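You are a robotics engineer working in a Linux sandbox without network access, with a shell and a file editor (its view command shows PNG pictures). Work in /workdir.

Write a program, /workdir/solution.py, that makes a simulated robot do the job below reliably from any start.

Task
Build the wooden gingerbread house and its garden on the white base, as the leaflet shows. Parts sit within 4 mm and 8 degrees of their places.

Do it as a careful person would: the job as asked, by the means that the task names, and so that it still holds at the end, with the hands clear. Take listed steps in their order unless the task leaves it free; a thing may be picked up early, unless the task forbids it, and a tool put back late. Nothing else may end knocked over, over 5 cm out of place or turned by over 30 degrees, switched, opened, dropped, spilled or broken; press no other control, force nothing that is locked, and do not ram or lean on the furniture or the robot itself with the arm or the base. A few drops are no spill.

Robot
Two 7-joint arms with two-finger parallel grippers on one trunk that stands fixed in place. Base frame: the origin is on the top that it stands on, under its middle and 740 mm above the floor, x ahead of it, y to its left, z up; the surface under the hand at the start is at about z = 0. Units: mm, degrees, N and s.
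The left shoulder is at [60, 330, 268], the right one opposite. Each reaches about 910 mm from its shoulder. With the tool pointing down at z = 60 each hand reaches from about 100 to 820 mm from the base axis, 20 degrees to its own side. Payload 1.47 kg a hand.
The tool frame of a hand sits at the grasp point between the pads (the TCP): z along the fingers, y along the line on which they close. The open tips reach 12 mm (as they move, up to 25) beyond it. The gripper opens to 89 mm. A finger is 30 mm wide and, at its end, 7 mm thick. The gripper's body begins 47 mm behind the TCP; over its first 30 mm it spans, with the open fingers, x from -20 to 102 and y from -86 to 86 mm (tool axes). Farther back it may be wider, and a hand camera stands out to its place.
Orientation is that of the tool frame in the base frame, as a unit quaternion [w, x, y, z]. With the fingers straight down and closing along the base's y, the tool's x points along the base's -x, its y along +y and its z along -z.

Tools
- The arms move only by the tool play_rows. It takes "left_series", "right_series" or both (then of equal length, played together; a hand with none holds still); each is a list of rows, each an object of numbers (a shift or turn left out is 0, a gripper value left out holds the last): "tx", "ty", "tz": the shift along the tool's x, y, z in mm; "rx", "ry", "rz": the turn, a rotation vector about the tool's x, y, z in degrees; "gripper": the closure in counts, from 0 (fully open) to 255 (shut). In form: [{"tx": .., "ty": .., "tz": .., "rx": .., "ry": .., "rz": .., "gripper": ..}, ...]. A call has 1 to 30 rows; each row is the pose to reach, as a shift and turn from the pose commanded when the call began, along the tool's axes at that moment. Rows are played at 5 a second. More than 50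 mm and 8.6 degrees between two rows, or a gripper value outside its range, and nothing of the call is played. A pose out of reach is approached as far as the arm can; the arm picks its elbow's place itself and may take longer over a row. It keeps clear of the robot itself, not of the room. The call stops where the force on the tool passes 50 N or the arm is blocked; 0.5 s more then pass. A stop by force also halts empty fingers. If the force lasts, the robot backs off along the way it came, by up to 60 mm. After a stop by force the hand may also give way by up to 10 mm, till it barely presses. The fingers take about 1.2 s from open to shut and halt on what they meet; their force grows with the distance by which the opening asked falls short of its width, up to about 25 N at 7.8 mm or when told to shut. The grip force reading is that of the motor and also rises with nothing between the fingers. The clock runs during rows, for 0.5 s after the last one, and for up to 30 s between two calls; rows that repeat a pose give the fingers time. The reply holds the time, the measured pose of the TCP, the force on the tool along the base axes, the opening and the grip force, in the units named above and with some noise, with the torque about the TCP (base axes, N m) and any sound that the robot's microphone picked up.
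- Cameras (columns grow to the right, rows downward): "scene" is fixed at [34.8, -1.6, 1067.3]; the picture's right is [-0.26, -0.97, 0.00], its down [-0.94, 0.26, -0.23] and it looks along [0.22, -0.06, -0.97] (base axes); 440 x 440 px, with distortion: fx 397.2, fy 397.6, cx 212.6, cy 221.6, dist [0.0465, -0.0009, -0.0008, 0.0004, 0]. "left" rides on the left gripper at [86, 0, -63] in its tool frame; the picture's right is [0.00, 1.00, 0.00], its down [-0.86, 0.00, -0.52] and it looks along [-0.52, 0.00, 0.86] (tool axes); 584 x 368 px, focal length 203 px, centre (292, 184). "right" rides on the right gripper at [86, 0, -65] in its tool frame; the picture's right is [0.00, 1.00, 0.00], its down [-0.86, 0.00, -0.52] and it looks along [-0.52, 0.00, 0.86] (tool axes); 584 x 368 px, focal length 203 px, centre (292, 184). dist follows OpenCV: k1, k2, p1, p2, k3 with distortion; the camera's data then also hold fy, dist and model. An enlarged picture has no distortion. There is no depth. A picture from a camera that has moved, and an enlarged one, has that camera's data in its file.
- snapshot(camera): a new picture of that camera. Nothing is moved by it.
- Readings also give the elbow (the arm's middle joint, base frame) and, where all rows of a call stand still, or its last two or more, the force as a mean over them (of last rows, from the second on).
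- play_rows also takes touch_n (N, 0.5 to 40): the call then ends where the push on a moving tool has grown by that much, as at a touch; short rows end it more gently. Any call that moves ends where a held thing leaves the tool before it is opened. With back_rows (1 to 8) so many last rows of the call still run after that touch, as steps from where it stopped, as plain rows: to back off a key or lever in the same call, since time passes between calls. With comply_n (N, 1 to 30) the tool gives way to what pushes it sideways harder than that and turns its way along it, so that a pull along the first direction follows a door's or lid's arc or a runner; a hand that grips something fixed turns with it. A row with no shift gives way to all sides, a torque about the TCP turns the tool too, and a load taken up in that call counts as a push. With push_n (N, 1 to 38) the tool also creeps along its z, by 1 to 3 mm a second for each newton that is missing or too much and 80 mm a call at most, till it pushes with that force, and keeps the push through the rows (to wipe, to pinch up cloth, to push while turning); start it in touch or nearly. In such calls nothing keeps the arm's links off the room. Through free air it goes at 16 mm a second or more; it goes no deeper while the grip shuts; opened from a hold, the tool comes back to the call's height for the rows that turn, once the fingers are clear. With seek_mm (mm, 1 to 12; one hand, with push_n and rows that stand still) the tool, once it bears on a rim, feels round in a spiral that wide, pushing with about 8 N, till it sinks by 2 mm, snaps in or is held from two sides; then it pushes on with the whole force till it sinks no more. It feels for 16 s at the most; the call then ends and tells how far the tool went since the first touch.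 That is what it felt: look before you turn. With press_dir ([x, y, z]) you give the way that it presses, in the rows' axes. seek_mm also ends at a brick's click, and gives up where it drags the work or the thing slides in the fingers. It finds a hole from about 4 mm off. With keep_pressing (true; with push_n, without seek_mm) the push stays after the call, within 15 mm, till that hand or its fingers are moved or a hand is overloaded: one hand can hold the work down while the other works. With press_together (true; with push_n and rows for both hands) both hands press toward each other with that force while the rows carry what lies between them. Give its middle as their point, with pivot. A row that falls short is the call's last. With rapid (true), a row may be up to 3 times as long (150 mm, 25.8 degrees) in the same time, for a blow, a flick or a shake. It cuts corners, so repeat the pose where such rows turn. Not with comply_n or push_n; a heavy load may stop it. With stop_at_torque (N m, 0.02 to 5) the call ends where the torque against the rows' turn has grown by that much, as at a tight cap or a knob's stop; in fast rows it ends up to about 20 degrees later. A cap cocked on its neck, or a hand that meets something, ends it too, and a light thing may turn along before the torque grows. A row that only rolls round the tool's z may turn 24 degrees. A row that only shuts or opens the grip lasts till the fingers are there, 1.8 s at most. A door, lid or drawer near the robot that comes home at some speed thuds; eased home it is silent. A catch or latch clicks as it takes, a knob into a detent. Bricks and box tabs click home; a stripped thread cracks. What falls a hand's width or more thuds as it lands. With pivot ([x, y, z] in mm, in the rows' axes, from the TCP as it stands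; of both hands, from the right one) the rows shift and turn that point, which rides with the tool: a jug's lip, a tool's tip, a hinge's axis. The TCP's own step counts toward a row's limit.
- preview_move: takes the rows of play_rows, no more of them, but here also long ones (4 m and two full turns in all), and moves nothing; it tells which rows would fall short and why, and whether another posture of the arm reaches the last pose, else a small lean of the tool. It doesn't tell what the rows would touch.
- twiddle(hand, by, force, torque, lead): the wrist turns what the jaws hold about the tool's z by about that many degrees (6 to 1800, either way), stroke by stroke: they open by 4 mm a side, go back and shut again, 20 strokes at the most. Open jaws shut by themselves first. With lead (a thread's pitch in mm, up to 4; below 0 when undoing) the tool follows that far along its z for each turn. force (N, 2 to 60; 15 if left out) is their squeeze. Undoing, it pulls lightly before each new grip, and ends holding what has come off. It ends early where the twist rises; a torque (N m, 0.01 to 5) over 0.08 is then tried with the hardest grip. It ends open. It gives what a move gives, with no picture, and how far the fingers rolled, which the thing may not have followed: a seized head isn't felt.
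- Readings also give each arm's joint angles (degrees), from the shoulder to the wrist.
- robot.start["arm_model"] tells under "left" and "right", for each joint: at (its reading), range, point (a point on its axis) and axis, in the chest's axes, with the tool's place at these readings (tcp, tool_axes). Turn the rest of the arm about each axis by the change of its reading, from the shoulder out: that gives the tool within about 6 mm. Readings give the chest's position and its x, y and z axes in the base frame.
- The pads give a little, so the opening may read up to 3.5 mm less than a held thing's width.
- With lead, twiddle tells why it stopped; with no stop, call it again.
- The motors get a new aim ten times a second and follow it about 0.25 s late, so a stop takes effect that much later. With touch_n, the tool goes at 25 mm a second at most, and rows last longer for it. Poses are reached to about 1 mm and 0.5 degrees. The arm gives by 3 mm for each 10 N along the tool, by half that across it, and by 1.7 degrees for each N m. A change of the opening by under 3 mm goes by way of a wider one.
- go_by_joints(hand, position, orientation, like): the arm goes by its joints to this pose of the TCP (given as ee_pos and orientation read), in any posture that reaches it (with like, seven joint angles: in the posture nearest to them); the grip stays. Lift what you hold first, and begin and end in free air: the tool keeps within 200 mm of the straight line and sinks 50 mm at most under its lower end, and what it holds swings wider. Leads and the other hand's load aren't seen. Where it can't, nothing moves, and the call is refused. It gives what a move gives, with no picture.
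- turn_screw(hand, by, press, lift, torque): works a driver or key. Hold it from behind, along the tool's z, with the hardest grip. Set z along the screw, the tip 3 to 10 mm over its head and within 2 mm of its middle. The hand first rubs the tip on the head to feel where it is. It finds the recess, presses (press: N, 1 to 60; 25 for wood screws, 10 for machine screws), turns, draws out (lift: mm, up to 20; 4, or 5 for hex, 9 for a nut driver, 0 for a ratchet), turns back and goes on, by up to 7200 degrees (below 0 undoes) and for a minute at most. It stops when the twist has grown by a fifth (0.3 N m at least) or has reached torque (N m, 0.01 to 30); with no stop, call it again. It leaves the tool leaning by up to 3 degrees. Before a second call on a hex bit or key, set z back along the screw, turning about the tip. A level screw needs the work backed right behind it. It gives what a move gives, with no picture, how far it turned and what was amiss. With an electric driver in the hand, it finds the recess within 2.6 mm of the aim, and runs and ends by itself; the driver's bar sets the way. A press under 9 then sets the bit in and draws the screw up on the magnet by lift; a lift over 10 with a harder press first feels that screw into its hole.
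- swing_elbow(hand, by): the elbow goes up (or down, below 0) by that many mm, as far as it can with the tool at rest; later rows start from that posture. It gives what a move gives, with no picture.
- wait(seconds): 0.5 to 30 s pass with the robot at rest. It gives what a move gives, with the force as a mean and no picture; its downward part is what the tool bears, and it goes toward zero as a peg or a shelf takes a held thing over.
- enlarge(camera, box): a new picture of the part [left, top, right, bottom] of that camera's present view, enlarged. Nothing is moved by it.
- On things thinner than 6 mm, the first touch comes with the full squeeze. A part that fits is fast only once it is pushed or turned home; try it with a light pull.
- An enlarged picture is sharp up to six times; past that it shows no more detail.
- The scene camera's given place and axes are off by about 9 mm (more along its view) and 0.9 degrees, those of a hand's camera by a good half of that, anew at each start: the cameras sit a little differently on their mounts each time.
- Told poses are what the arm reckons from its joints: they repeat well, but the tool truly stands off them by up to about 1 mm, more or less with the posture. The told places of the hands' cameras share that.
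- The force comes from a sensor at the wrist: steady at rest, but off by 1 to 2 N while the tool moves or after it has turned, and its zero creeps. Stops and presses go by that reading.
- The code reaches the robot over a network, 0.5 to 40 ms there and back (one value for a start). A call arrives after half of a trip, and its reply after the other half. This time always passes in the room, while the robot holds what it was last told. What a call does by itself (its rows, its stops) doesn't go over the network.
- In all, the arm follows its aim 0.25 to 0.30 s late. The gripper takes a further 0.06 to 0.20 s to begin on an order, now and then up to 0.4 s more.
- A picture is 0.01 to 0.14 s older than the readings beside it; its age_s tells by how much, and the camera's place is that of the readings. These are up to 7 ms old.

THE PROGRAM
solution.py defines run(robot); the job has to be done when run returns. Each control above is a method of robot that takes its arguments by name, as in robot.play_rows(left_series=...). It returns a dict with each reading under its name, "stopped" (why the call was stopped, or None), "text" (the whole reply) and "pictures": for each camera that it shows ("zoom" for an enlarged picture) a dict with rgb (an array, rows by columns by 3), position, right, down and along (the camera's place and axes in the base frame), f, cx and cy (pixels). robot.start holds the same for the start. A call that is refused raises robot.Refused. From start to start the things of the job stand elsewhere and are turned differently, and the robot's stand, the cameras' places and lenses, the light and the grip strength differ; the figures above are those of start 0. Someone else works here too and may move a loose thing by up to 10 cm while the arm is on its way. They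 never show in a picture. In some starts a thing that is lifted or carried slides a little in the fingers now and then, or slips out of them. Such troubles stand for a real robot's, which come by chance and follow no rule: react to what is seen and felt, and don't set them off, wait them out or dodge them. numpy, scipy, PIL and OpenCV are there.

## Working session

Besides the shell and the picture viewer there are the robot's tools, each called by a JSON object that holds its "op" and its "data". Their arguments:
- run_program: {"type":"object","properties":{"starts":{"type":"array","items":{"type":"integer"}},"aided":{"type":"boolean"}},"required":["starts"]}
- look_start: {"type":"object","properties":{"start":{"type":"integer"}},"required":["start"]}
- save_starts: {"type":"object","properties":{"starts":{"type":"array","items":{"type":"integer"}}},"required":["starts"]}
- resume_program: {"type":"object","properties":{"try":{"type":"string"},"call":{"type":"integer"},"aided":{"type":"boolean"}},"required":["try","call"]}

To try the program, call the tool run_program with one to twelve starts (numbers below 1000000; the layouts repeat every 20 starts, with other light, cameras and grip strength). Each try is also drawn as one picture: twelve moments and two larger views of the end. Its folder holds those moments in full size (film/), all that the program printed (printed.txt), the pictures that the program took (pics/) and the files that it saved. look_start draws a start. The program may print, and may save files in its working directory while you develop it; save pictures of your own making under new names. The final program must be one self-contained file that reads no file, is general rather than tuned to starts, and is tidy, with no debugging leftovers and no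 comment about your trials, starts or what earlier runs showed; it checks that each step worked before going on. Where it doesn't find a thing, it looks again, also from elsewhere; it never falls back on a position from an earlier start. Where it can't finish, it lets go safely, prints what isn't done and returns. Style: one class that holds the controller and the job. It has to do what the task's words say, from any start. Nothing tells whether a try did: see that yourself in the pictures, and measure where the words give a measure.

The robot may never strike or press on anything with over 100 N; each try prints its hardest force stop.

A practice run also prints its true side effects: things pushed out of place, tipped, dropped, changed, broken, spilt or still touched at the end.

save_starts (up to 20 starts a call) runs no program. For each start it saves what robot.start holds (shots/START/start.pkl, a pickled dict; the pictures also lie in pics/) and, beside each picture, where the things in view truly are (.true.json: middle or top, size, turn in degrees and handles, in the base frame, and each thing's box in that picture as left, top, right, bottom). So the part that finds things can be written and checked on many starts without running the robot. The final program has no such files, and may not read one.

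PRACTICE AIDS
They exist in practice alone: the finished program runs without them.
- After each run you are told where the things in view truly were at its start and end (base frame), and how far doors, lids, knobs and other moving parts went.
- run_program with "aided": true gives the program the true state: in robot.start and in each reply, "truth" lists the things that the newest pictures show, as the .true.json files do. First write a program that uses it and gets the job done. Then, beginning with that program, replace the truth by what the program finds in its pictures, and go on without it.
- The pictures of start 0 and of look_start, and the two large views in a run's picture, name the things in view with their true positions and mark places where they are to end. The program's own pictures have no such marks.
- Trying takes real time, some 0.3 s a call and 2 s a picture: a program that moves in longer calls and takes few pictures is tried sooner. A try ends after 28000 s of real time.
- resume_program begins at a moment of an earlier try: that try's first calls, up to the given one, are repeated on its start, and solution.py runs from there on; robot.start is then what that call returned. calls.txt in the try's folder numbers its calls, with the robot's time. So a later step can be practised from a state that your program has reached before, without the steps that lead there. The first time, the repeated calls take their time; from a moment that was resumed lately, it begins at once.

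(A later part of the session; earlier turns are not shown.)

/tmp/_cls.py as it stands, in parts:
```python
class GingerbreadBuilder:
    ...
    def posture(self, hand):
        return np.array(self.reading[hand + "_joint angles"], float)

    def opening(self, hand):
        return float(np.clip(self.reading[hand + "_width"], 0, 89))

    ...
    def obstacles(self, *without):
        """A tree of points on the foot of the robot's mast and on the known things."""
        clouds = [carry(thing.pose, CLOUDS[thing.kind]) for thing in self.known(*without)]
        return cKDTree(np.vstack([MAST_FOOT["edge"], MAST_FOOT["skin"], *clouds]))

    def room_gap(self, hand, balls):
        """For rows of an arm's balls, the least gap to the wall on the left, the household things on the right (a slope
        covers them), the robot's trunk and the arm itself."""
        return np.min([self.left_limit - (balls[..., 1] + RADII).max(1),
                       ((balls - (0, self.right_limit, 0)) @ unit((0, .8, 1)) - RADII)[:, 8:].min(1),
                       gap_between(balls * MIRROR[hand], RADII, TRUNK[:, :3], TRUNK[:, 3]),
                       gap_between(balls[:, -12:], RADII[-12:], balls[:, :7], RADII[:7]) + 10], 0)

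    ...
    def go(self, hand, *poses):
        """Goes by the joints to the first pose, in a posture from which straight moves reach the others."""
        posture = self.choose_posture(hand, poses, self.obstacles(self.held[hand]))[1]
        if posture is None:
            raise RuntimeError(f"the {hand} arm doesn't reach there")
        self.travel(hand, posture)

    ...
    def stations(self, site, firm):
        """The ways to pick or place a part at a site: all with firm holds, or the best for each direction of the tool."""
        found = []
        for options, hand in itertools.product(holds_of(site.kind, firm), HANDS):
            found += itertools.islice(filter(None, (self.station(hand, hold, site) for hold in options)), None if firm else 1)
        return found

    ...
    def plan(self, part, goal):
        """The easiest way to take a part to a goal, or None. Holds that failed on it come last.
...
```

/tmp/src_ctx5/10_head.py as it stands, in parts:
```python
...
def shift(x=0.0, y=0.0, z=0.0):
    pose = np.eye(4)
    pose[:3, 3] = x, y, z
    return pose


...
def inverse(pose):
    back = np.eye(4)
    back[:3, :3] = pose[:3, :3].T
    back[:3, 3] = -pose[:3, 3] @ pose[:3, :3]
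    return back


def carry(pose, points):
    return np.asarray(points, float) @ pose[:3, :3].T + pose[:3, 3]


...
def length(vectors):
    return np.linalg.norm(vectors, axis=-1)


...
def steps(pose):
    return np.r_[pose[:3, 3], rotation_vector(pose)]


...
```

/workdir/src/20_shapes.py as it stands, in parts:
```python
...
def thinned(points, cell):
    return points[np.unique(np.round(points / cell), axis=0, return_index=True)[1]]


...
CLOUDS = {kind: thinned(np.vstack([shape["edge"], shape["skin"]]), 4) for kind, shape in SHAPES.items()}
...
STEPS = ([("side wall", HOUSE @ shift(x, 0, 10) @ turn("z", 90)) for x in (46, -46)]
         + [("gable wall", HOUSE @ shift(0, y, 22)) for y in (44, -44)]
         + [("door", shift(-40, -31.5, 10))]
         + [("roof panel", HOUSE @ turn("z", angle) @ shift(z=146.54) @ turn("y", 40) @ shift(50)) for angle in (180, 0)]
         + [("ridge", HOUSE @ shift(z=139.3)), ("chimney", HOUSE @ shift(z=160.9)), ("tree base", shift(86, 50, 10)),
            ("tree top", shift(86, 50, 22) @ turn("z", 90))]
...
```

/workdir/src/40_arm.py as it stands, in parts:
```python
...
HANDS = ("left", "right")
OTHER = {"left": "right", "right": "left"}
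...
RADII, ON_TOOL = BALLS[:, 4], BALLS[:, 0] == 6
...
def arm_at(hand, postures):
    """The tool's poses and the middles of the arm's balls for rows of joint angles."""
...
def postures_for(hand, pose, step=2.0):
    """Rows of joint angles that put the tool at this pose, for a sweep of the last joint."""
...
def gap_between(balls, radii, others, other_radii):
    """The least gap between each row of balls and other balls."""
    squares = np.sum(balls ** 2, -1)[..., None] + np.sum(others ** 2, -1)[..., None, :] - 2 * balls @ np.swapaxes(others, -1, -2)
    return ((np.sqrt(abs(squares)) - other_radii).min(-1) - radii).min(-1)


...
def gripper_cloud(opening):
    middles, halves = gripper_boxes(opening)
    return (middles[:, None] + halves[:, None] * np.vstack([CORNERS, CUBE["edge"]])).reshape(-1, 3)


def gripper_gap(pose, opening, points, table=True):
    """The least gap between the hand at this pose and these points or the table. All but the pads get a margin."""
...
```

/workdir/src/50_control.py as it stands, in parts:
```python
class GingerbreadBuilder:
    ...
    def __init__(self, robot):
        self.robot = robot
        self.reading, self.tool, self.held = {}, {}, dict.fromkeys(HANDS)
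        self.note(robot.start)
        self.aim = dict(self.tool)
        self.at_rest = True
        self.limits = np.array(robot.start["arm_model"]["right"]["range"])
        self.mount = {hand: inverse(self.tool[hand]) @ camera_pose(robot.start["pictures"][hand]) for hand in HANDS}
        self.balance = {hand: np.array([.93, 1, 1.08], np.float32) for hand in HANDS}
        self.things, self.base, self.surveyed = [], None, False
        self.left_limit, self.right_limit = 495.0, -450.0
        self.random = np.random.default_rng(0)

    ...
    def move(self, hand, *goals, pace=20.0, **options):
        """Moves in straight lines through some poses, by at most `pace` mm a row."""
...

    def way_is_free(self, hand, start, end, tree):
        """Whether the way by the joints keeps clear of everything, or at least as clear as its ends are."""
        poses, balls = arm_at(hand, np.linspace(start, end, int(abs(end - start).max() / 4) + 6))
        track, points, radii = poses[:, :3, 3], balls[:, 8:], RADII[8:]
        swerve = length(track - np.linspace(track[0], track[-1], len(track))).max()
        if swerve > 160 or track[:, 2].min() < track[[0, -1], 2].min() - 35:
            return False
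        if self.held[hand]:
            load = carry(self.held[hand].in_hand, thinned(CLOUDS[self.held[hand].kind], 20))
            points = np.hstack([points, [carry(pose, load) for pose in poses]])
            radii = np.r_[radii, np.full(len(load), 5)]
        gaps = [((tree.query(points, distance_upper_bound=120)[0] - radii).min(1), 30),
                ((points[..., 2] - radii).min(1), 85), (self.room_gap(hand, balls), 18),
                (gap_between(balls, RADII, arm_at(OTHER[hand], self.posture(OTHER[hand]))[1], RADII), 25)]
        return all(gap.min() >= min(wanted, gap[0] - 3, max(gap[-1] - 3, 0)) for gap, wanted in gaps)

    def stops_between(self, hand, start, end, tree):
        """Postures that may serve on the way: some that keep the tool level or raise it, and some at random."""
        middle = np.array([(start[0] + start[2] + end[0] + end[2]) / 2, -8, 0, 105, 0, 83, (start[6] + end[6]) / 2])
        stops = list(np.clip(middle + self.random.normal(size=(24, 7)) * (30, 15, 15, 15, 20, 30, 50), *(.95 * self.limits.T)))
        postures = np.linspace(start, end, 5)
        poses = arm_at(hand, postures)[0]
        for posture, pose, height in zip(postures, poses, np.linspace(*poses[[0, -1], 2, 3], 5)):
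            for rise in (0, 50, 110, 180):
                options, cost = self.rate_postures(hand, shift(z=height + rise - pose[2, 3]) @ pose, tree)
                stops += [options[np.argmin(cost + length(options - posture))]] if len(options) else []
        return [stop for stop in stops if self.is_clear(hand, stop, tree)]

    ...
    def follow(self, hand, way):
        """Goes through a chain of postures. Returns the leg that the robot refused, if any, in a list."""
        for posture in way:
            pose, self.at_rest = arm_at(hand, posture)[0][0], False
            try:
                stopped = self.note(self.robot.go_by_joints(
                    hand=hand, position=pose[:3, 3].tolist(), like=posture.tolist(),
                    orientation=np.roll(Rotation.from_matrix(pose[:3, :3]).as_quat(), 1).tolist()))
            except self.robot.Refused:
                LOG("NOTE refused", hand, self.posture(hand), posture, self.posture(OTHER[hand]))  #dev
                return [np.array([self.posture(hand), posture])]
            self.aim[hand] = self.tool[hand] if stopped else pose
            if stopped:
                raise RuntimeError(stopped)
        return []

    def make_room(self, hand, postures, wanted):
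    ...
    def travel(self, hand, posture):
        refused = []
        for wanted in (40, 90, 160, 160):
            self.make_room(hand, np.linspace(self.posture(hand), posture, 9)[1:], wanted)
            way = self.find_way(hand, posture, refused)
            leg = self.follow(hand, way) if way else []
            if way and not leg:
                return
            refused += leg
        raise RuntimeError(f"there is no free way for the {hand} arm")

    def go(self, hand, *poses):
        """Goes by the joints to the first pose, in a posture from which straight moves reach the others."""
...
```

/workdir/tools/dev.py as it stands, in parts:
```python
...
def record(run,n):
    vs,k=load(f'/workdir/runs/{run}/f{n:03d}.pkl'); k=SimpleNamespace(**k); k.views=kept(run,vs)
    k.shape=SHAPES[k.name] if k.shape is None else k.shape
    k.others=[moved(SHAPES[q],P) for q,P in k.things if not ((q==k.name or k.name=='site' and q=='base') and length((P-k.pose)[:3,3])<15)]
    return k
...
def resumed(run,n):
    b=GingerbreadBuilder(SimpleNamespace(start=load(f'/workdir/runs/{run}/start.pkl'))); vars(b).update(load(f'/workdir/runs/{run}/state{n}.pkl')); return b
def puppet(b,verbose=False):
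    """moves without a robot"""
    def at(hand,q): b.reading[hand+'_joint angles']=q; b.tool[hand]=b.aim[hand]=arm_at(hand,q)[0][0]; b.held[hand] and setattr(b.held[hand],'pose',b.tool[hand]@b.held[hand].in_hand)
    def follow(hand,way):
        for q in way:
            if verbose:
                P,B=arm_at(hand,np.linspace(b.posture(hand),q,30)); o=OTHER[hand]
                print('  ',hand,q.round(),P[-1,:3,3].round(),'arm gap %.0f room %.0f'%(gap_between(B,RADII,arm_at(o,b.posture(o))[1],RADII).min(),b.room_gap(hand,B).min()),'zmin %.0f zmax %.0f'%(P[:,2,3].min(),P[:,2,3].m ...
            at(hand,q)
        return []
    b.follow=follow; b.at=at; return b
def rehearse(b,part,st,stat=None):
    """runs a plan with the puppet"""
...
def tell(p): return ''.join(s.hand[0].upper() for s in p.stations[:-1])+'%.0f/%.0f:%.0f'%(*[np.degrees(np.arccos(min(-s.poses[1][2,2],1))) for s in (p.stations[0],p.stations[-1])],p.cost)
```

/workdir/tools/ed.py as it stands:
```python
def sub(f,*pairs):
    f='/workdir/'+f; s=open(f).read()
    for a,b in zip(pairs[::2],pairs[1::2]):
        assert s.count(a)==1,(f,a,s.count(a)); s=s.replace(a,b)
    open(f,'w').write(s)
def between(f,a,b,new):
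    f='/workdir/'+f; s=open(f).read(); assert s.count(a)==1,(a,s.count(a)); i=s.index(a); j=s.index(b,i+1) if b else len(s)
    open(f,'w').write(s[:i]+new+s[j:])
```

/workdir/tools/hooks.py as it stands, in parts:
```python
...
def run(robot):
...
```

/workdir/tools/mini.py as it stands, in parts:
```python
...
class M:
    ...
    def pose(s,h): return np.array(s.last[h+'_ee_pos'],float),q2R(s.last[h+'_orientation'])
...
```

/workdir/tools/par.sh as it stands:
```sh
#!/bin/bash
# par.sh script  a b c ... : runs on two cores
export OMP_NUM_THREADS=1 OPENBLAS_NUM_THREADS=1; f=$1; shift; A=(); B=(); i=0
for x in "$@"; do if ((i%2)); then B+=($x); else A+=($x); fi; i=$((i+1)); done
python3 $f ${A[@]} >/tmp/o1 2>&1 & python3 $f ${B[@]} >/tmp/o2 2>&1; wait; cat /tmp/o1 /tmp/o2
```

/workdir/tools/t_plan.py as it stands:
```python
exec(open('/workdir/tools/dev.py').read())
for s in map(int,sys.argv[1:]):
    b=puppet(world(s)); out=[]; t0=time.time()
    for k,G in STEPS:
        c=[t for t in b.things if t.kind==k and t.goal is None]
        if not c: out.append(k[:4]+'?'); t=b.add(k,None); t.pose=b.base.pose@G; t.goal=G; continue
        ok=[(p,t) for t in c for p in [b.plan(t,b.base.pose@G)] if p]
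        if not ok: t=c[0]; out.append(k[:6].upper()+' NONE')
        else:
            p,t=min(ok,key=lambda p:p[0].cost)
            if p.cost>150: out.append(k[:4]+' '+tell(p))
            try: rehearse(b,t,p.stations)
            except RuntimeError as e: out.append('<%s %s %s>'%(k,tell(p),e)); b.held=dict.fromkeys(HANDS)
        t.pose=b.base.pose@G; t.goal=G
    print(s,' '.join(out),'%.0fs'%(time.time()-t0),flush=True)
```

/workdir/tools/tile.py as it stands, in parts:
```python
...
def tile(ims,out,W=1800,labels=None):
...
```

View /workdir/runs/029_start62/film.png

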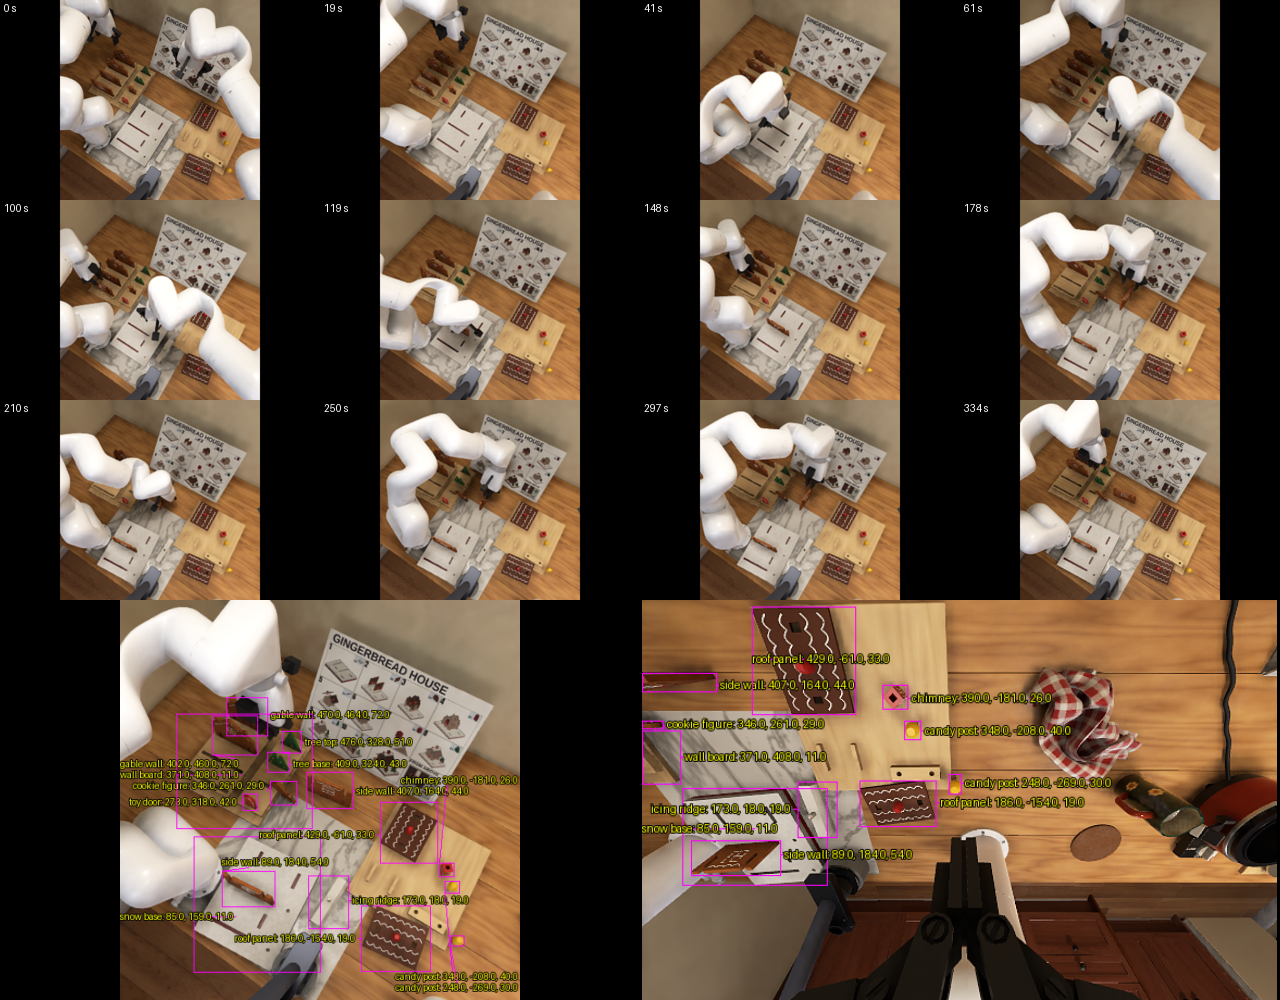

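```bash
cd /workdir && ls runs/029_start62/film/ && cat tools/mont.py tools/tile.py && python3 - <<'E'
import sys; sys.path.insert(0,'tools')
from tile import tile
import glob,cv2,numpy as np
from PIL import Image
fs=sorted(glob.glob('runs/029_start62/film/*'))
ims=[np.array(Image.open(f).convert('RGB')) for f in fs]
print([i.shape for i in ims])
ims=[cv2.resize(i[100:420,0:280],None,fx=1.4,fy=1.4) for i in ims if i.shape[0]==440][4:12]
tile(ims,'v/a.png')
E
sed -n 88,103p runs/029_start62/calls.txt | cut -c1-220
```

```text
00_0s.png
01_19s.png
02_41s.png
03_61s.png
04_100s.png
05_119s.png
06_148s.png
07_178s.png
08_210s.png
09_250s.png
10_297s.png
11_334s.png
import pickle,sys,numpy as np,cv2
from PIL import Image
for part in range(2):
    ims=[]
    for s in range(part*10,part*10+10):
        d=pickle.load(open(f'shots/{s}/start.pkl','rb'))
        im=d['pictures']['scene']['rgb'].copy()
        cv2.putText(im,str(s),(5,25),0,0.8,(0,255,255),2)
        ims.append(im)
    ims+= [ims[0]*0]*2
    Image.fromarray(np.vstack([np.hstack(ims[i*4:i*4+4]) for i in range(3)])).save(f'v/scenes{part}.png')
import sys,numpy as np
from PIL import Image,ImageDraw
def tile(ims,out,W=1800,labels=None):
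    ims=[Image.fromarray(i) if isinstance(i,np.ndarray) else i for i in ims]
    x=y=h=0;pos=[]
    for im in ims:
        if x+im.width>W and x>0: x=0;y+=h;h=0
        pos.append((x,y));x+=im.width;h=max(h,im.height)
    o=Image.new('RGB',(max(p[0]+i.width for p,i in zip(pos,ims)),y+h))
    for k,(p,i) in enumerate(zip(pos,ims)):
        o.paste(i,p)
        if labels: ImageDraw.Draw(o).text((p[0]+3,p[1]+3),str(labels[k]),fill=(0,255,255))
    o.save(out)
if __name__=='__main__':
    s=float(sys.argv[1]);ims=[Image.open(f).convert('RGB') for f in sys.argv[2:]]
    tile([i.resize((int(i.width*s),int(i.height*s)),Image.LANCZOS) for i in ims],'/workdir/v/a.png',labels=[f.split('/')[-1] for f in sys.argv[2:]])
[(400, 640, 3), (400, 640, 3), (400, 640, 3), (400, 640, 3), (400, 640, 3), (400, 640, 3), (400, 640, 3), (400, 640, 3), (400, 640, 3), (400, 640, 3), (400, 640, 3), (400, 640, 3)]
88 128.0 s play_rows
89 129.6 s play_rows
90 130.6 s wait
91 130.6 s enlarge
92 130.6 s enlarge
93 132.4 s play_rows
94 134.3 s go_by_joints
95 135.9 s go_by_joints
96 137.0 s wait
97 137.0 s enlarge
98 139.3 s go_by_joints
99 140.3 s wait
100 140.3 s enlarge
101 141.6 s play_rows
102 142.6 s wait
103 142.7 s enlargeTraceback (most recent call last):
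  File "<stdin>", line 9, in <module>
  File "/workdir/tools/tile.py", line 9, in tile
    o=Image.new('RGB',(max(p[0]+i.width for p,i in zip(pos,ims)),y+h))
                       ~~~^^^^^^^^^^^^^^^^^^^^^^^^^^^^^^^^^^^^^^
ValueError: max() iterable argument is empty
```

View /workdir/v/a.png

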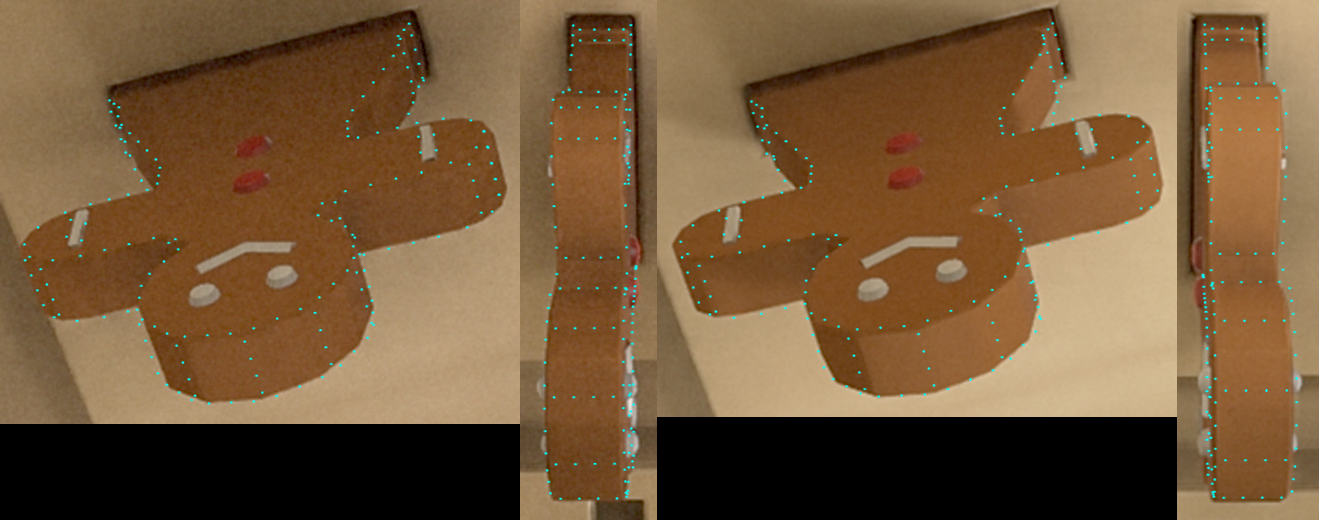

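```bash
cd /workdir && python3 - <<'E'
import sys; sys.path.insert(0,'tools')
from tile import tile
import glob,cv2,numpy as np
from PIL import Image
fs=sorted(glob.glob('runs/029_start62/film/*'))
ims=[np.array(Image.open(f).convert('RGB')) for f in fs]
ims=[cv2.resize(i[60:390,120:380],None,fx=1.5,fy=1.5,interpolation=cv2.INTER_CUBIC) for i in ims][4:12]
tile(ims,'v/a.png',W=1600,labels=[f[-8:] for f in fs[4:]])
E
```

```text
(no output)
```

View /workdir/v/a.png

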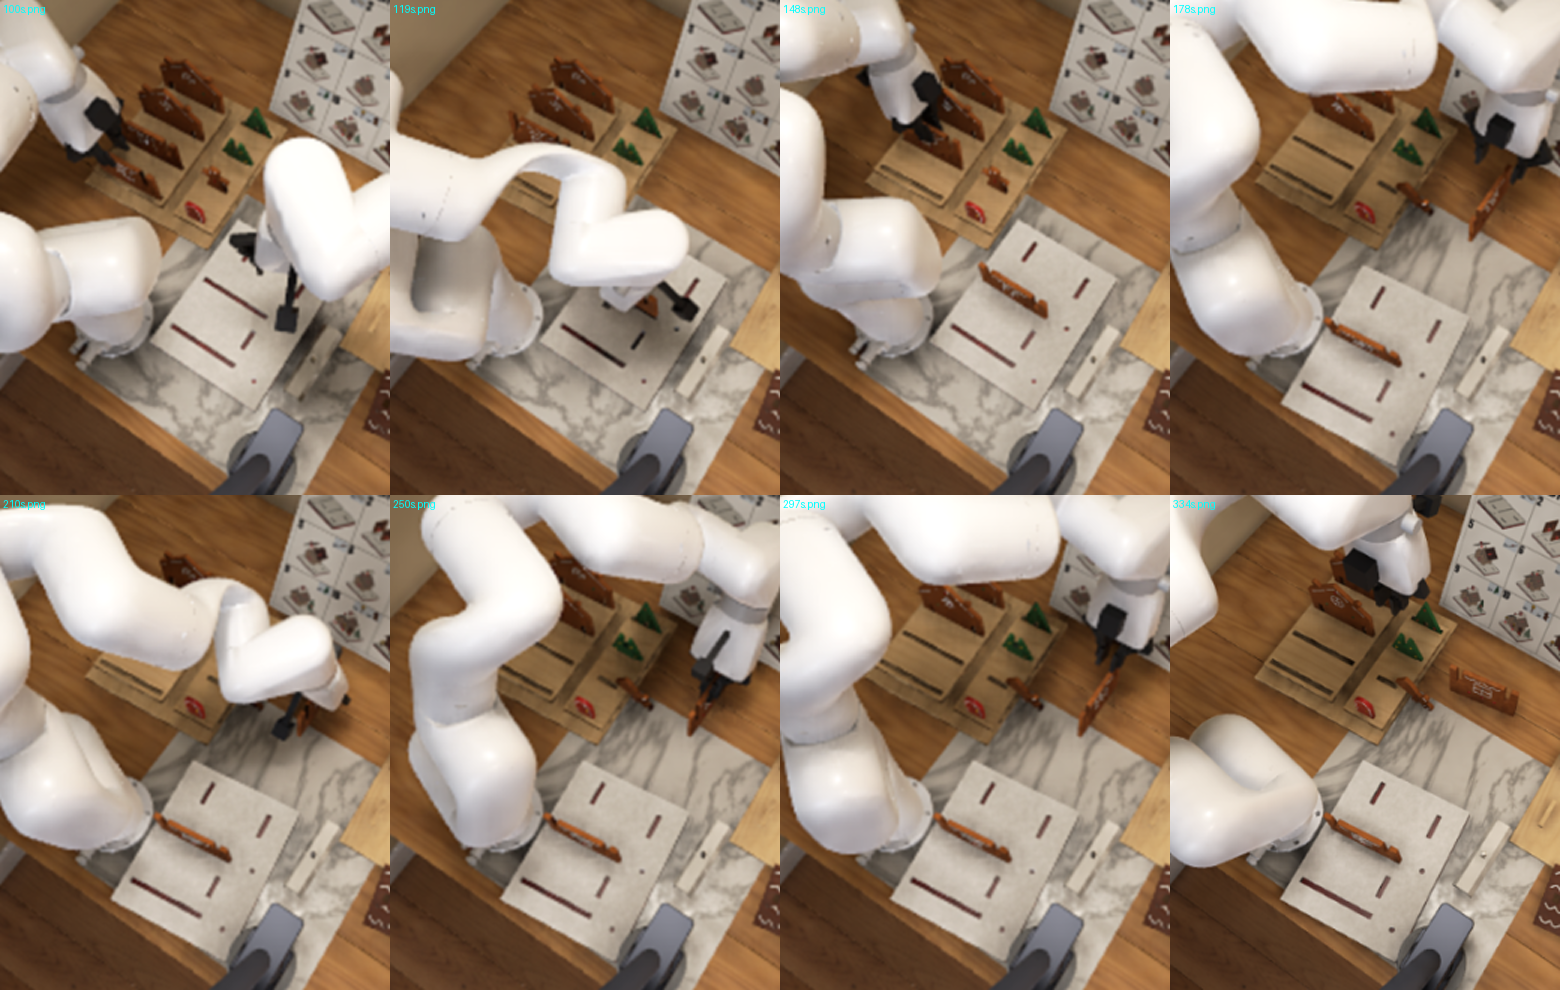

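```bash
cd /workdir && sed -n 108,124p runs/029_start62/calls.txt | tr '\n' ';' && cat > /tmp/a.py <<'E'
exec(open('/workdir/tools/dev.py').read())
b=puppet(resumed('029_start62',92),True)
k,G=STEPS[1]; part=[t for t in b.things if t.kind==k and t.goal is None][0]
p=b.plan(part,b.base.pose@G)
r=record('029_start62',22); s=p.stations[0]
b.go(s.hand,*s.poses)
q=postures_for('left',r.tool['left'],1); b.at('left',q[length(q-b.posture('left')).argmin()])
b.held['left']=part; part.in_hand=inverse(r.tool['left'])@r.pose; part.pose=r.pose
q0=b.posture('left'); print(q0)
s=p.stations[-1]; b.go(s.hand,*s.poses); q1=b.posture('left')
tree=b.obstacles(part)
poses,balls=arm_at('left',np.linspace(q0,q1,20))
load=carry(part.in_hand,thinned(CLOUDS[k],20))
for P,B in zip(poses,balls): print(P[:3,3].round(), '%.0f %.0f'%((tree.query(B[8:])[0]-RADII[8:]).min(), tree.query(carry(P,load))[0].min()-5))
E
python3 /tmp/a.py
```

```text
108 150.7 s wait;109 152.2 s play_rows;110 153.2 s play_rows;111 154.2 s wait;112 154.2 s enlarge;113 157.6 s go_by_joints;114 159.0 s play_rows;115 160.0 s wait;116 160.0 s enlarge;117 160.0 s enlarge;118 160.3 s enlarge;119 162.4 s go_by_joints;120 163.5 s go_by_joints;121 167.1 s play_rows;122 168.2 s play_rows;123 170.3 s play_rows;124 172.2 s play_rows;   left [-15. -28.   2. 144.   9.  74.  30.] [342. 366. 214.] arm gap 261 room 116 zmin 150 zmax 214
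   left [-38. -20.   1. 146.  14.  63.  48.] [334. 482. 169.] arm gap 395 room 41 zmin 169 zmax 214
[-36.07 -12.83   5.18 144.25  12.36  61.8   55.  ]
   left [ 79. -50.   1. 163.  -2.  82. -10.] [ 98. 169. 178.] arm gap 237 room 62 zmin 141 zmax 178
[348. 461. 141.] -9 26
[352. 429. 146.] 6 11
[352. 398. 150.] 19 -2
[349. 368. 153.] 46 -1
[344. 340. 157.] 44 -2
[335. 313. 160.] 50 -2
[324. 287. 163.] 56 1
[311. 264. 166.] 65 15
[295. 244. 168.] 78 33
[279. 225. 170.] 87 15
[261. 210. 172.] 73 -2
[242. 196. 174.] 61 -4
[223. 185. 175.] 54 -2
[204. 177. 176.] 54 -3
[185. 170. 177.] 57 -0
[166. 166. 178.] 57 -3
[148. 164. 178.] 57 13
[130. 164. 178.] 61 39
[113. 166. 178.] 66 63
[ 98. 169. 178.] 73 62
```

```bash
cd /workdir; awk '$1>=437 && $1<=457' runs/029_start61/log.txt | cut -c1-170; grep -E "^5[56] " runs/029_start61/log.txt | cut -c1-170; echo; awk '$1>=343 && $1<=418' runs/029_start78/log.txt | grep -v held | cut -c1-170; awk '$1>=590' runs/029_start78/log.txt | cut -c1-170 | grep -v placed| head -24
```

```text
437 571s #128 site site 0.88(0.88 0.92) n995 [-0.03 -0.19 0.23 -0.02 -0.02 -0.01]
437 571s #129 look tree top 0.86(0.86 0.94) n258 [0.04 -0.24 -0.06 -0.04 -0.12 1.03]
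437 571s placed tree top [0.13 -0.27 -0.06 -0.04 -0.12 1.03]
437 571s save step
437 571s ===== candy post right 125.03 [0.00 0.00 68.57 180.00 0.00 0.00]
444 586s #130 look candy post 0.10(0.18 0.21) n268 [-1.21 2.93 -0.04 0.77 -1.98 -0.01]
444 586s FAIL the candy post isn't where it was
444 586s save fail
444 586s save step
457 599s #131 look candy post 0.72(0.72 0.90) n217 [-2.58 -2.80 -3.43 0.35 -0.63 0.03]
457 599s NOTE find candy post 0.71 0.73 [290.46 -503.39 -0.90 0.41 0.51 0.80]
457 599s ===== candy post right 129.85 [12.98 0.00 58.98 173.87 0.00 -46.59]
55 62s #8 cal base 0.88(0.88 0.98) n576 
55 62s cal right 4 [-3.20 3.39 -7.62 -0.09 0.39 0.29 0.64 -0.15 -0.11 0.01 -0.08 -0.58] 1.70
55 62s rack [0.68]
55 62s tray 0.30
55 62s roof panel [0.69, 0.67, 0.33, 0.31]
55 62s ridge [0.67, 0.31, 0.25, 0.21]
55 62s candy post [0.61, 0.25, 0.21, 0.17]
55 62s chimney [0.56, 0.28, 0.25, 0.22]
55 62s save step
55 62s ===== side wall right 74.93 [0.00 0.00 87.38 180.00 0.00 0.00]

343 457s #95 site site 0.80(0.84 0.73) n1397 [-0.09 -0.01 0.14 -0.10 0.09 0.09]
343 457s #96 look ridge 0.86(0.86 1.00) n372 [-0.90 0.15 -0.16 -0.21 -0.42 0.04]
343 457s placed ridge [-0.77 0.08 -0.16 -0.21 -0.42 0.04]
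343 457s save step
343 457s ===== chimney right 22.17 [0.00 0.00 33.56 180.00 0.00 0.00]
348 463s #97 look chimney 0.97(0.97 0.92) n111 [-1.85 -1.13 -0.22 0.64 0.98 -0.61]
351 465s #98 look chimney 0.98(0.98 0.93) n226 [0.17 0.09 0.67 0.09 0.29 -0.04]
354 471s FAIL the hand met something on its way to the chimney
354 471s save fail
355 473s save step
355 473s ===== chimney right 27.30 [0.00 0.00 33.56 180.00 0.00 0.00]
360 481s #99 look chimney 0.96(0.96 0.90) n111 [-1.16 -1.41 0.04 0.34 0.01 0.09]
363 484s #100 look chimney 0.97(0.97 0.91) n226 [0.20 -0.12 0.50 0.22 -0.10 0.00]
366 490s FAIL the hand met something on its way to the chimney
366 490s save fail
367 492s save step
367 492s ===== chimney right 37.41 [0.00 0.00 33.56 180.00 0.00 0.00]
372 500s #101 look chimney 0.98(0.98 0.96) n110 [-2.31 -0.26 -0.58 0.38 -0.09 -0.22]
375 502s #102 look chimney 0.99(0.99 0.97) n219 [0.03 0.00 0.11 -0.09 0.01 -0.03]
378 508s FAIL the hand met something on its way to the chimney
378 508s save fail
379 510s save step
379 510s ===== chimney right 70.92 [0.00 0.00 33.56 180.00 0.00 0.00]
383 514s #103 look chimney 0.98(0.98 0.96) n119 [0.17 -0.14 -0.19 -0.07 -0.12 -0.00]
386 516s #104 look chimney 0.99(0.99 0.94) n234 [0.37 0.15 0.94 -0.01 0.02 0.26]
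391 525s grasp [-0.55 -2.54 -2.93 0.24 -0.03 0.06] F[0.8, 0.2, 5.9] M[-0.09, 0.1, 0.01] w22.0
395 528s hold [-0.85 0.10 -0.47 0.05 0.02 -0.03]
401 535s hold [-2.00 -1.84 0.21 0.04 0.84 -0.11]
402 535s #111 site site 0.95(0.95 0.99) n271 [0.36 -0.12 0.88 0.01 0.12 -0.01]
402 535s save hover
404 542s lower [-0.36 -0.48 -1.42 -0.23 -0.15 -0.30] F[-0.1, 0.0, 0.4] M[-0.05, 0.06, 0.01] w22.0
410 547s #112 site site 0.85(0.85 0.82) n1734 [-0.13 0.67 0.16 0.18 0.11 -0.10]
410 547s #113 look chimney 0.99(0.99 0.95) n189 [-0.10 0.24 -2.11 0.02 -0.66 0.02]
410 547s placed chimney [0.08 0.25 -2.11 0.02 -0.66 0.02]
410 547s NOTE doubt chimney 0.99 [2.12 0.66]
418 555s #114 site site 0.86(0.86 0.81) n3723 [-0.30 -0.55 -0.72 -0.17 0.07 0.03]
418 555s #115 look chimney 0.86(0.86 0.90) n558 [1.34 0.23 0.18 0.02 -0.43 0.04]
418 555s placed chimney [1.46 0.24 0.19 0.02 -0.43 0.04]
418 555s save step
418 555s ===== tree base left 34.92 [0.00 0.00 67.38 180.00 0.00 0.00]
593 771s #169 site site 0.81(0.81 0.85) n1399 [0.12 0.05 -0.17 -0.13 -0.05 0.00]
593 771s #170 look figure 0.90(0.90 0.95) n242 [0.12 -0.75 -0.58 0.18 0.45 0.09]
601 783s #171 site site 0.75(0.75 0.81) n3088 [-0.56 -0.37 -0.03 -0.19 -0.04 0.73]
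601 783s #172 look figure 0.76(0.78 0.76) n277 [0.49 -1.21 -1.71 -0.06 0.51 -0.68]
601 783s NOTE doubt figure 0.76 [2.15 0.85]
610 795s #173 site site 0.76(0.76 0.82) n3979 [0.48 0.12 0.03 0.25 0.00 -0.66]
610 795s #174 look figure 0.86(0.86 0.90) n522 [0.42 -0.51 -0.44 0.46 0.37 -0.04]
610 795s #175 site site 0.75(0.75 0.81) n3038 [-0.43 -0.18 -0.08 -0.28 0.02 0.69]
610 795s #176 look tree top 0.78(0.84 0.70) n272 [-0.42 -0.98 -1.83 0.46 -0.09 -0.89]
610 795s NOTE doubt tree top 0.78 [2.12 1.00]
619 807s #177 site site 0.78(0.78 0.89) n2997 [0.65 -0.67 -0.72 0.01 -0.30 -0.21]
619 807s #178 look tree top 0.87(0.87 0.85) n598 [0.14 -0.26 -0.87 0.45 -0.48 0.10]
619 807s #179 site site 0.74(0.74 0.82) n2725 [-0.67 0.60 0.71 0.22 0.24 0.15]
619 807s #180 look roof panel 0.82(0.90 0.69) n619 [1.23 0.47 -0.43 0.04 0.54 0.14]
619 807s #181 site site 0.79(0.79 0.79) n2711 [0.26 0.17 -0.42 -0.33 -0.06 -0.14]
619 807s #182 look roof panel 0.83(0.90 0.70) n634 [0.63 1.08 0.26 -0.58 0.00 -0.30]
619 807s #183 site site 0.72(0.75 0.75) n2999 [-0.24 -0.18 0.45 0.08 0.05 0.19]
619 807s #184 look ridge 0.93(0.93 1.00) n361 [-0.12 -0.66 -0.25 -0.58 0.13 0.01]
619 807s #185 site site 0.75(0.75 0.83) n3210 [0.01 0.08 0.02 0.01 0.03 -0.02]
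619 807s #186 look candy post 0.60(0.62 0.75) n139 [0.13 -0.01 -2.85 -0.13 0.73 0.02]
619 807s NOTE doubt candy post 0.60 [2.85 0.66]
627 818s #187 site site 0.72(0.73 0.77) n3688 [-0.63 -0.21 -0.31 0.09 -0.02 -0.14]
627 818s #188 look candy post 0.59(0.59 0.83) n254 [0.67 0.34 -0.61 1.53 -0.49 -0.18]
627 818s #189 site site 0.74(0.74 0.82) n3291 [0.62 0.26 0.30 -0.06 0.02 0.12]
```

```bash
cd /workdir && cat > /tmp/a.py <<'E'
exec(open('/workdir/tools/dev.py').read())
b=puppet(resumed('029_start68',357),True)
h='right'; q=b.posture(h); print(q, steps(b.tool[h]), b.tool[h][:3,2], b.posture('left'), b.right_limit)
tree=b.obstacles(b.held[h]); P,B=arm_at(h,q)
print(b.room_gap(h,B), (tree.query(B[0,8:])[0]-RADII[8:]).round(), (B[0,8:,2]-RADII[8:]).round())
b=puppet(resumed('029_start78',354),True)
print(b.reading['text'][:300], b.reading['right_force'], b.reading['right_moment'], steps(b.tool['right']), b.posture('right'))
for t in b.things:
    if t.kind in('chimney','leaflet','tray'): print(t.kind,steps(t.pose), gripper_gap(b.tool['right'],b.opening('right'),carry(t.pose,CLOUDS[t.kind])))
E
python3 /tmp/a.py
```

```text
[-113.8   86.5   77.1  143.4 -103.9   34.3    7.5] [ 518.5  -409.8    81.   -153.68  -35.39  -64.45] [ 0.64  0.31 -0.7 ] [ 10.4 -15.1  -0.2 118.1  -0.2  76.8 -77.9] -640.3853579224498
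[100.09] [314. 279. 237. 226. 202. 183. 180. 157. 149. 191. 138.  67.  28.  72. 136.  37.  45.] [218. 150. 140. 173. 182. 177. 171. 156. 158. 212. 172. 107.  82.  82. 171.  55.  55.]
time: 471.2
left_ee_pos: [455.6, 260.4, 316.3]
left_orientation: [-0.001, 0.989, -0.15, -0.001]
left_force: [1.7, -0.5, -1.3]
left_moment: [-0.03, 0.22, 0.05]
left_width: 60.0
left_grip_force: 0.1
left_joint angles: [9.9, -15.0, 0.1, 117.9, -0.1, 77.1, -7.2]
left_elbow: [35.1, 334.2, 565.1]
right_ee [-0.1, -0.4, 0.7] [0.05, 0.03, -0.01] [ 511.3  -236.4    34.1   179.9    -5.94    0.54] [ 15.9  17.5  -4.1 130.9   2.3  31.3  13.8]
leaflet [523.38  24.27   0.     0.     0.   -89.75] 9.657839515506964
tray [  97.8  -300.08    0.      0.      0.    -89.7 ] 9.657839515506964
chimney [ 511.71 -236.23   -2.02    0.13   -0.35   -3.76] 9.412081259448005
```

```bash
cd /workdir && cat > /tmp/e.py <<'E'
import sys; sys.path.insert(0,'/workdir/tools')
from ed import *
between('src/50_control.py','    def way_is_free(','    def stops_between','''    def way_is_free(self, hand, start, end, tree):
        """Whether the way by the joints keeps clear of everything. Near its ends it need be no clearer than they are."""
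        poses, balls = arm_at(hand, np.linspace(start, end, int(abs(end - start).max() / 2.5) + 8))
        track, part = poses[:, :3, 3], self.held[hand]
        swerve = length(track - np.linspace(track[0], track[-1], len(track))).max()
        if swerve > 160 or track[:, 2].min() < track[[0, -1], 2].min() - 35:
            return False
        cloud = thinned(gripper_cloud(self.opening(hand)), 14)
        cloud = np.vstack([cloud, carry(part.in_hand, thinned(CLOUDS[part.kind], 10))]) if part else cloud
        points = np.hstack([balls[:, 8:-6], [carry(pose, cloud) for pose in poses]])
        radii = np.r_[RADII[8:-6], np.zeros(len(cloud))]
        gaps = [((points[..., 2] - radii).min(1), 85), (self.room_gap(hand, balls), 18),
                (gap_between(balls, RADII, arm_at(OTHER[hand], self.posture(OTHER[hand]))[1], RADII), 25)]
        if any(gap.min() < min(wanted, gap[0] - 3, max(gap[-1] - 3, 0)) for gap, wanted in gaps):
            return False
        gap = np.minimum(tree.query(points, distance_upper_bound=95)[0] - radii, 35)
        wanted = [gap[end].min() - 3 + .15 * length((points - points[end])[..., :2]) for end in (0, -1)]
        return (gap >= np.minimum(np.minimum(*wanted), 32)).all()

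''')
sub('src/50_control.py','''        """Postures that may serve on the way: some that keep the tool level or raise it, and some at random."""''',
'''        """Postures that may serve on the way: some at random, the latest ones, and some that keep the tool level or raise it."""''',
'''        postures = np.linspace(start, end, 5)
''','''        stops += self.trail[hand][-6:]
        postures = np.linspace(start, end, 5)
''',
'''        self.aim = dict(self.tool)
''','''        self.aim, self.trail = dict(self.tool), {hand: [] for hand in HANDS}
''',
'''            if stopped:
                raise RuntimeError(stopped)
        return []''','''            if stopped:
                raise RuntimeError(stopped)
            self.trail[hand].append(posture)
        return []''',
'''            refused += leg
''','''            refused += leg
            if not way and wanted > 40 and self.tool[hand][2, 3] < 230:
                self.move(hand, shift(z=60) @ self.aim[hand], pace=5, touch_n=6)
''')
E
python3 /tmp/e.py; cat > /tmp/a.py <<'E'
exec(open('/workdir/tools/dev.py').read())
b=puppet(resumed('029_start62',92),True)
k,G=STEPS[1]; part=[t for t in b.things if t.kind==k and t.goal is None][0]
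p=b.plan(part,b.base.pose@G); t0=time.time(); rehearse(b,part,p.stations); print(time.time()-t0)
b=puppet(resumed('029_start68',335),True)
k,G=STEPS[8]; part=[t for t in b.things if t.kind==k and t.goal is None][0]
p=b.plan(part,b.base.pose@G); print(tell(p)); t0=time.time(); rehearse(b,part,p.stations); print(time.time()-t0)
E
python3 - <<'E'
import sys; sys.path.insert(0,'/workdir/tools')
from ed import *
sub('tools/dev.py',"    b.follow=follow; b.at=at; return b","""    def move(hand,*P,**k):
        if verbose: print('   move',hand,P[-1][:3,3].round())
        b.escapes=getattr(b,'escapes',0)+1; q=postures_for(hand,P[-1],1); at(hand,q[length(q-b.posture(hand)).argmin()])
    b.follow=follow; b.at=at; b.move=move; return b""","            at(hand,q)\n","            at(hand,q); b.trail[hand].append(q); b.legs=getattr(b,'legs',0)+1\n")
sub('tools/t_plan.py',"'%.0fs'%(time.time()-t0)","'legs %d esc %d %.0fs'%(b.legs,getattr(b,'escapes',0),time.time()-t0)")
E
python3 /tmp/a.py
```

```text
   left [-13. -30.  -0. 136.   7.  84.  32.] [342. 366. 274.] arm gap 261 room 116 zmin 150 zmax 274
   left [-38. -20.   1. 146.  14.  63.  48.] [334. 482. 169.] arm gap 394 room 41 zmin 169 zmax 274
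   left [-34. -27.  -1. 138.  13.  77.  54.] [334. 462. 252.] arm gap 394 room 59 zmin 142 zmax 252
   left [ 79. -51.   1. 155.  -2.  91. -10.] [ 98. 169. 228.] arm gap 235 room 60 zmin 228 zmax 252
   left [ 79. -50.   1. 163.  -2.  82. -10.] [ 98. 169. 178.] arm gap 234 room 68 zmin 178 zmax 228
18.192112922668457
R45/45:272
   right [ -4.   7.   3.  88. -19.  36.  29.] [ 732. -371.  503.] arm gap 198 room 169 zmin 244 zmax 503
   right [ -98.   -5.   54.  128. -119.  -54.   72.] [ 469. -433.  268.] arm gap 396 room 161 zmin 268 zmax 523
   right [-129.   81.   87.  153.  -88.   36.   -2.] [ 469. -433.  138.] arm gap 470 room 72 zmin 123 zmax 268
   right [-127.   83.   77.  151.  -99.   33.    0.] [ 469. -433.   88.] arm gap 470 room 72 zmin 88 zmax 138
   right [-116.   83.   86.  146.  -97.   38.    8.] [ 517. -412.  130.] arm gap 470 room 90 zmin 80 zmax 130
   right [ -98.   -5.   54.  128. -119.  -54.   72.] [ 469. -433.  268.] arm gap 470 room 98 zmin 123 zmax 268
   right [ -69.    3.   35.  122. -124.  -44.   82.] [ 517. -412.  260.] arm gap 450 room 161 zmin 260 zmax 269
   right [ -4.   7.   3.  88. -19.  36.  29.] [ 732. -371.  503.] arm gap 396 room 195 zmin 260 zmax 509
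   right [ 21.  16.   4.  95.  14. 112.  20.] [ 369. -119.  263.] arm gap 191 room 188 zmin 256 zmax 503
2.1552910804748535
```

```bash
cd /workdir && cat > /tmp/a.py <<'E'
exec(open('/workdir/tools/dev.py').read())
import cProfile,pstats
b=puppet(resumed('029_start62',92),True)
k,G=STEPS[1]; part=[t for t in b.things if t.kind==k and t.goal is None][0]
p=b.plan(part,b.base.pose@G); cProfile.run('rehearse(b,part,p.stations)','/tmp/prof'); pstats.Stats('/tmp/prof').sort_stats('cumtime').print_stats(12)
E
python3 /tmp/a.py | cut -c1-150 | tail -18
```

```text
   Ordered by: cumulative time
   List reduced from 210 to 12 due to restriction <12>

   ncalls  tottime  percall  cumtime  percall filename:lineno(function)
        1    0.000    0.000   17.677   17.677 {built-in method builtins.exec}
        1    0.000    0.000   17.676   17.676 <string>:1(<module>)
        1    0.000    0.000   17.676   17.676 <string>:96(rehearse)
        2    0.000    0.000   17.670    8.835 /tmp/_cls.py:252(go)
        2    0.001    0.000   17.631    8.815 /tmp/_cls.py:239(travel)
        2    0.024    0.012   17.604    8.802 /tmp/_cls.py:186(find_way)
      234   16.287    0.070   17.266    0.074 /tmp/_cls.py:150(way_is_free)
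      408    0.009    0.000    0.286    0.001 /workdir/src/20_shapes.py:155(thinned)
        2    0.001    0.001    0.273    0.137 /tmp/_cls.py:169(stops_between)
      664    0.142    0.000    0.267    0.000 /workdir/src/40_arm.py:33(arm_at)
```

```bash
cd /workdir && cat > /tmp/e.py <<'E'
import sys; sys.path.insert(0,'/workdir/tools')
from ed import *
between('src/50_control.py','        cloud = thinned(gripper_cloud','    def stops_between','''        cloud = np.vstack([gripper_cloud(self.opening(hand)), *([carry(part.in_hand, CLOUDS[part.kind])] if part else [])])
        points, links = thinned(cloud, 13) @ poses[:, :3, :3].transpose(0, 2, 1) + track[:, None], balls[:, 8:-6]
        gaps = [(np.minimum(points[..., 2].min(1), (links[..., 2] - RADII[8:-6]).min(1)), 85), (self.room_gap(hand, balls), 18),
                (gap_between(balls, RADII, arm_at(OTHER[hand], self.posture(OTHER[hand]))[1], RADII), 25),
                ((tree.query(links, distance_upper_bound=90)[0] - RADII[8:-6]).min(1), 30)]
        if any(gap.min() < min(wanted, gap[0] - 3, max(gap[-1] - 3, 0)) for gap, wanted in gaps):
            return False
        wanted = np.min([tree.query(each, distance_upper_bound=35)[0].min() - 3 + .15 * length((points - each)[..., :2])
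                         for each in points[[0, -1]]], 0, initial=32)
        return all((tree.query(each, distance_upper_bound=32)[0] >= gap).all() for each, gap in zip(points, wanted))

''')
E
python3 /tmp/e.py; python3 /tmp/a.py | cut -c1-150 | head -18; tools/par.sh tools/t_plan.py $(seq 0 19)
```

```text
   left [-13. -30.  -0. 136.   7.  84.  32.] [342. 366. 274.] arm gap 261 room 116 zmin 150 zmax 274
   left [-38. -20.   1. 146.  14.  63.  48.] [334. 482. 169.] arm gap 394 room 41 zmin 169 zmax 274
   left [-34. -27.  -1. 138.  13.  77.  54.] [334. 462. 252.] arm gap 394 room 59 zmin 142 zmax 252
   left [ 79. -51.   1. 155.  -2.  91. -10.] [ 98. 169. 228.] arm gap 235 room 60 zmin 228 zmax 252
   left [ 79. -50.   1. 163.  -2.  82. -10.] [ 98. 169. 178.] arm gap 234 room 68 zmin 178 zmax 228
Wed Dec 23 05:36:01 2026    /tmp/prof

         412434 function calls (412376 primitive calls) in 3.006 seconds

   Ordered by: cumulative time
   List reduced from 208 to 12 due to restriction <12>

   ncalls  tottime  percall  cumtime  percall filename:lineno(function)
        1    0.000    0.000    3.006    3.006 {built-in method builtins.exec}
        1    0.000    0.000    3.006    3.006 <string>:1(<module>)
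        1    0.000    0.000    3.006    3.006 <string>:96(rehearse)
        2    0.000    0.000    3.000    1.500 /tmp/_cls.py:251(go)
        2    0.001    0.000    2.960    1.480 /tmp/_cls.py:238(travel)
0 roof R22/10:176 legs 54 esc 0 28s
2  legs 48 esc 0 22s
4  legs 52 esc 0 28s
6  legs 62 esc 0 31s
8 chim R29/60:210 legs 59 esc 0 23s
10 door L15/15:168 chim R43/45:230 legs 51 esc 0 33s
12  legs 63 esc 0 37s
14  legs 55 esc 0 20s
16 door R15/15:158 chim R42/45:225 legs 64 esc 0 42s
18  legs 57 esc 0 37s
1 cand R21/60:278 legs 53 esc 0 32s
3  legs 64 esc 0 29s
5  legs 52 esc 0 18s
7 chim R44/45:216 legs 53 esc 0 41s
9 door L15/15:193 chim RL29/0:513 legs 60 esc 1 43s
11  legs 58 esc 0 26s
13  legs 67 esc 0 40s
15 side L30/30:157 legs 55 esc 0 40s
17 door L15/15:162 legs 56 esc 0 39s
19  legs 45 esc 0 28s
```

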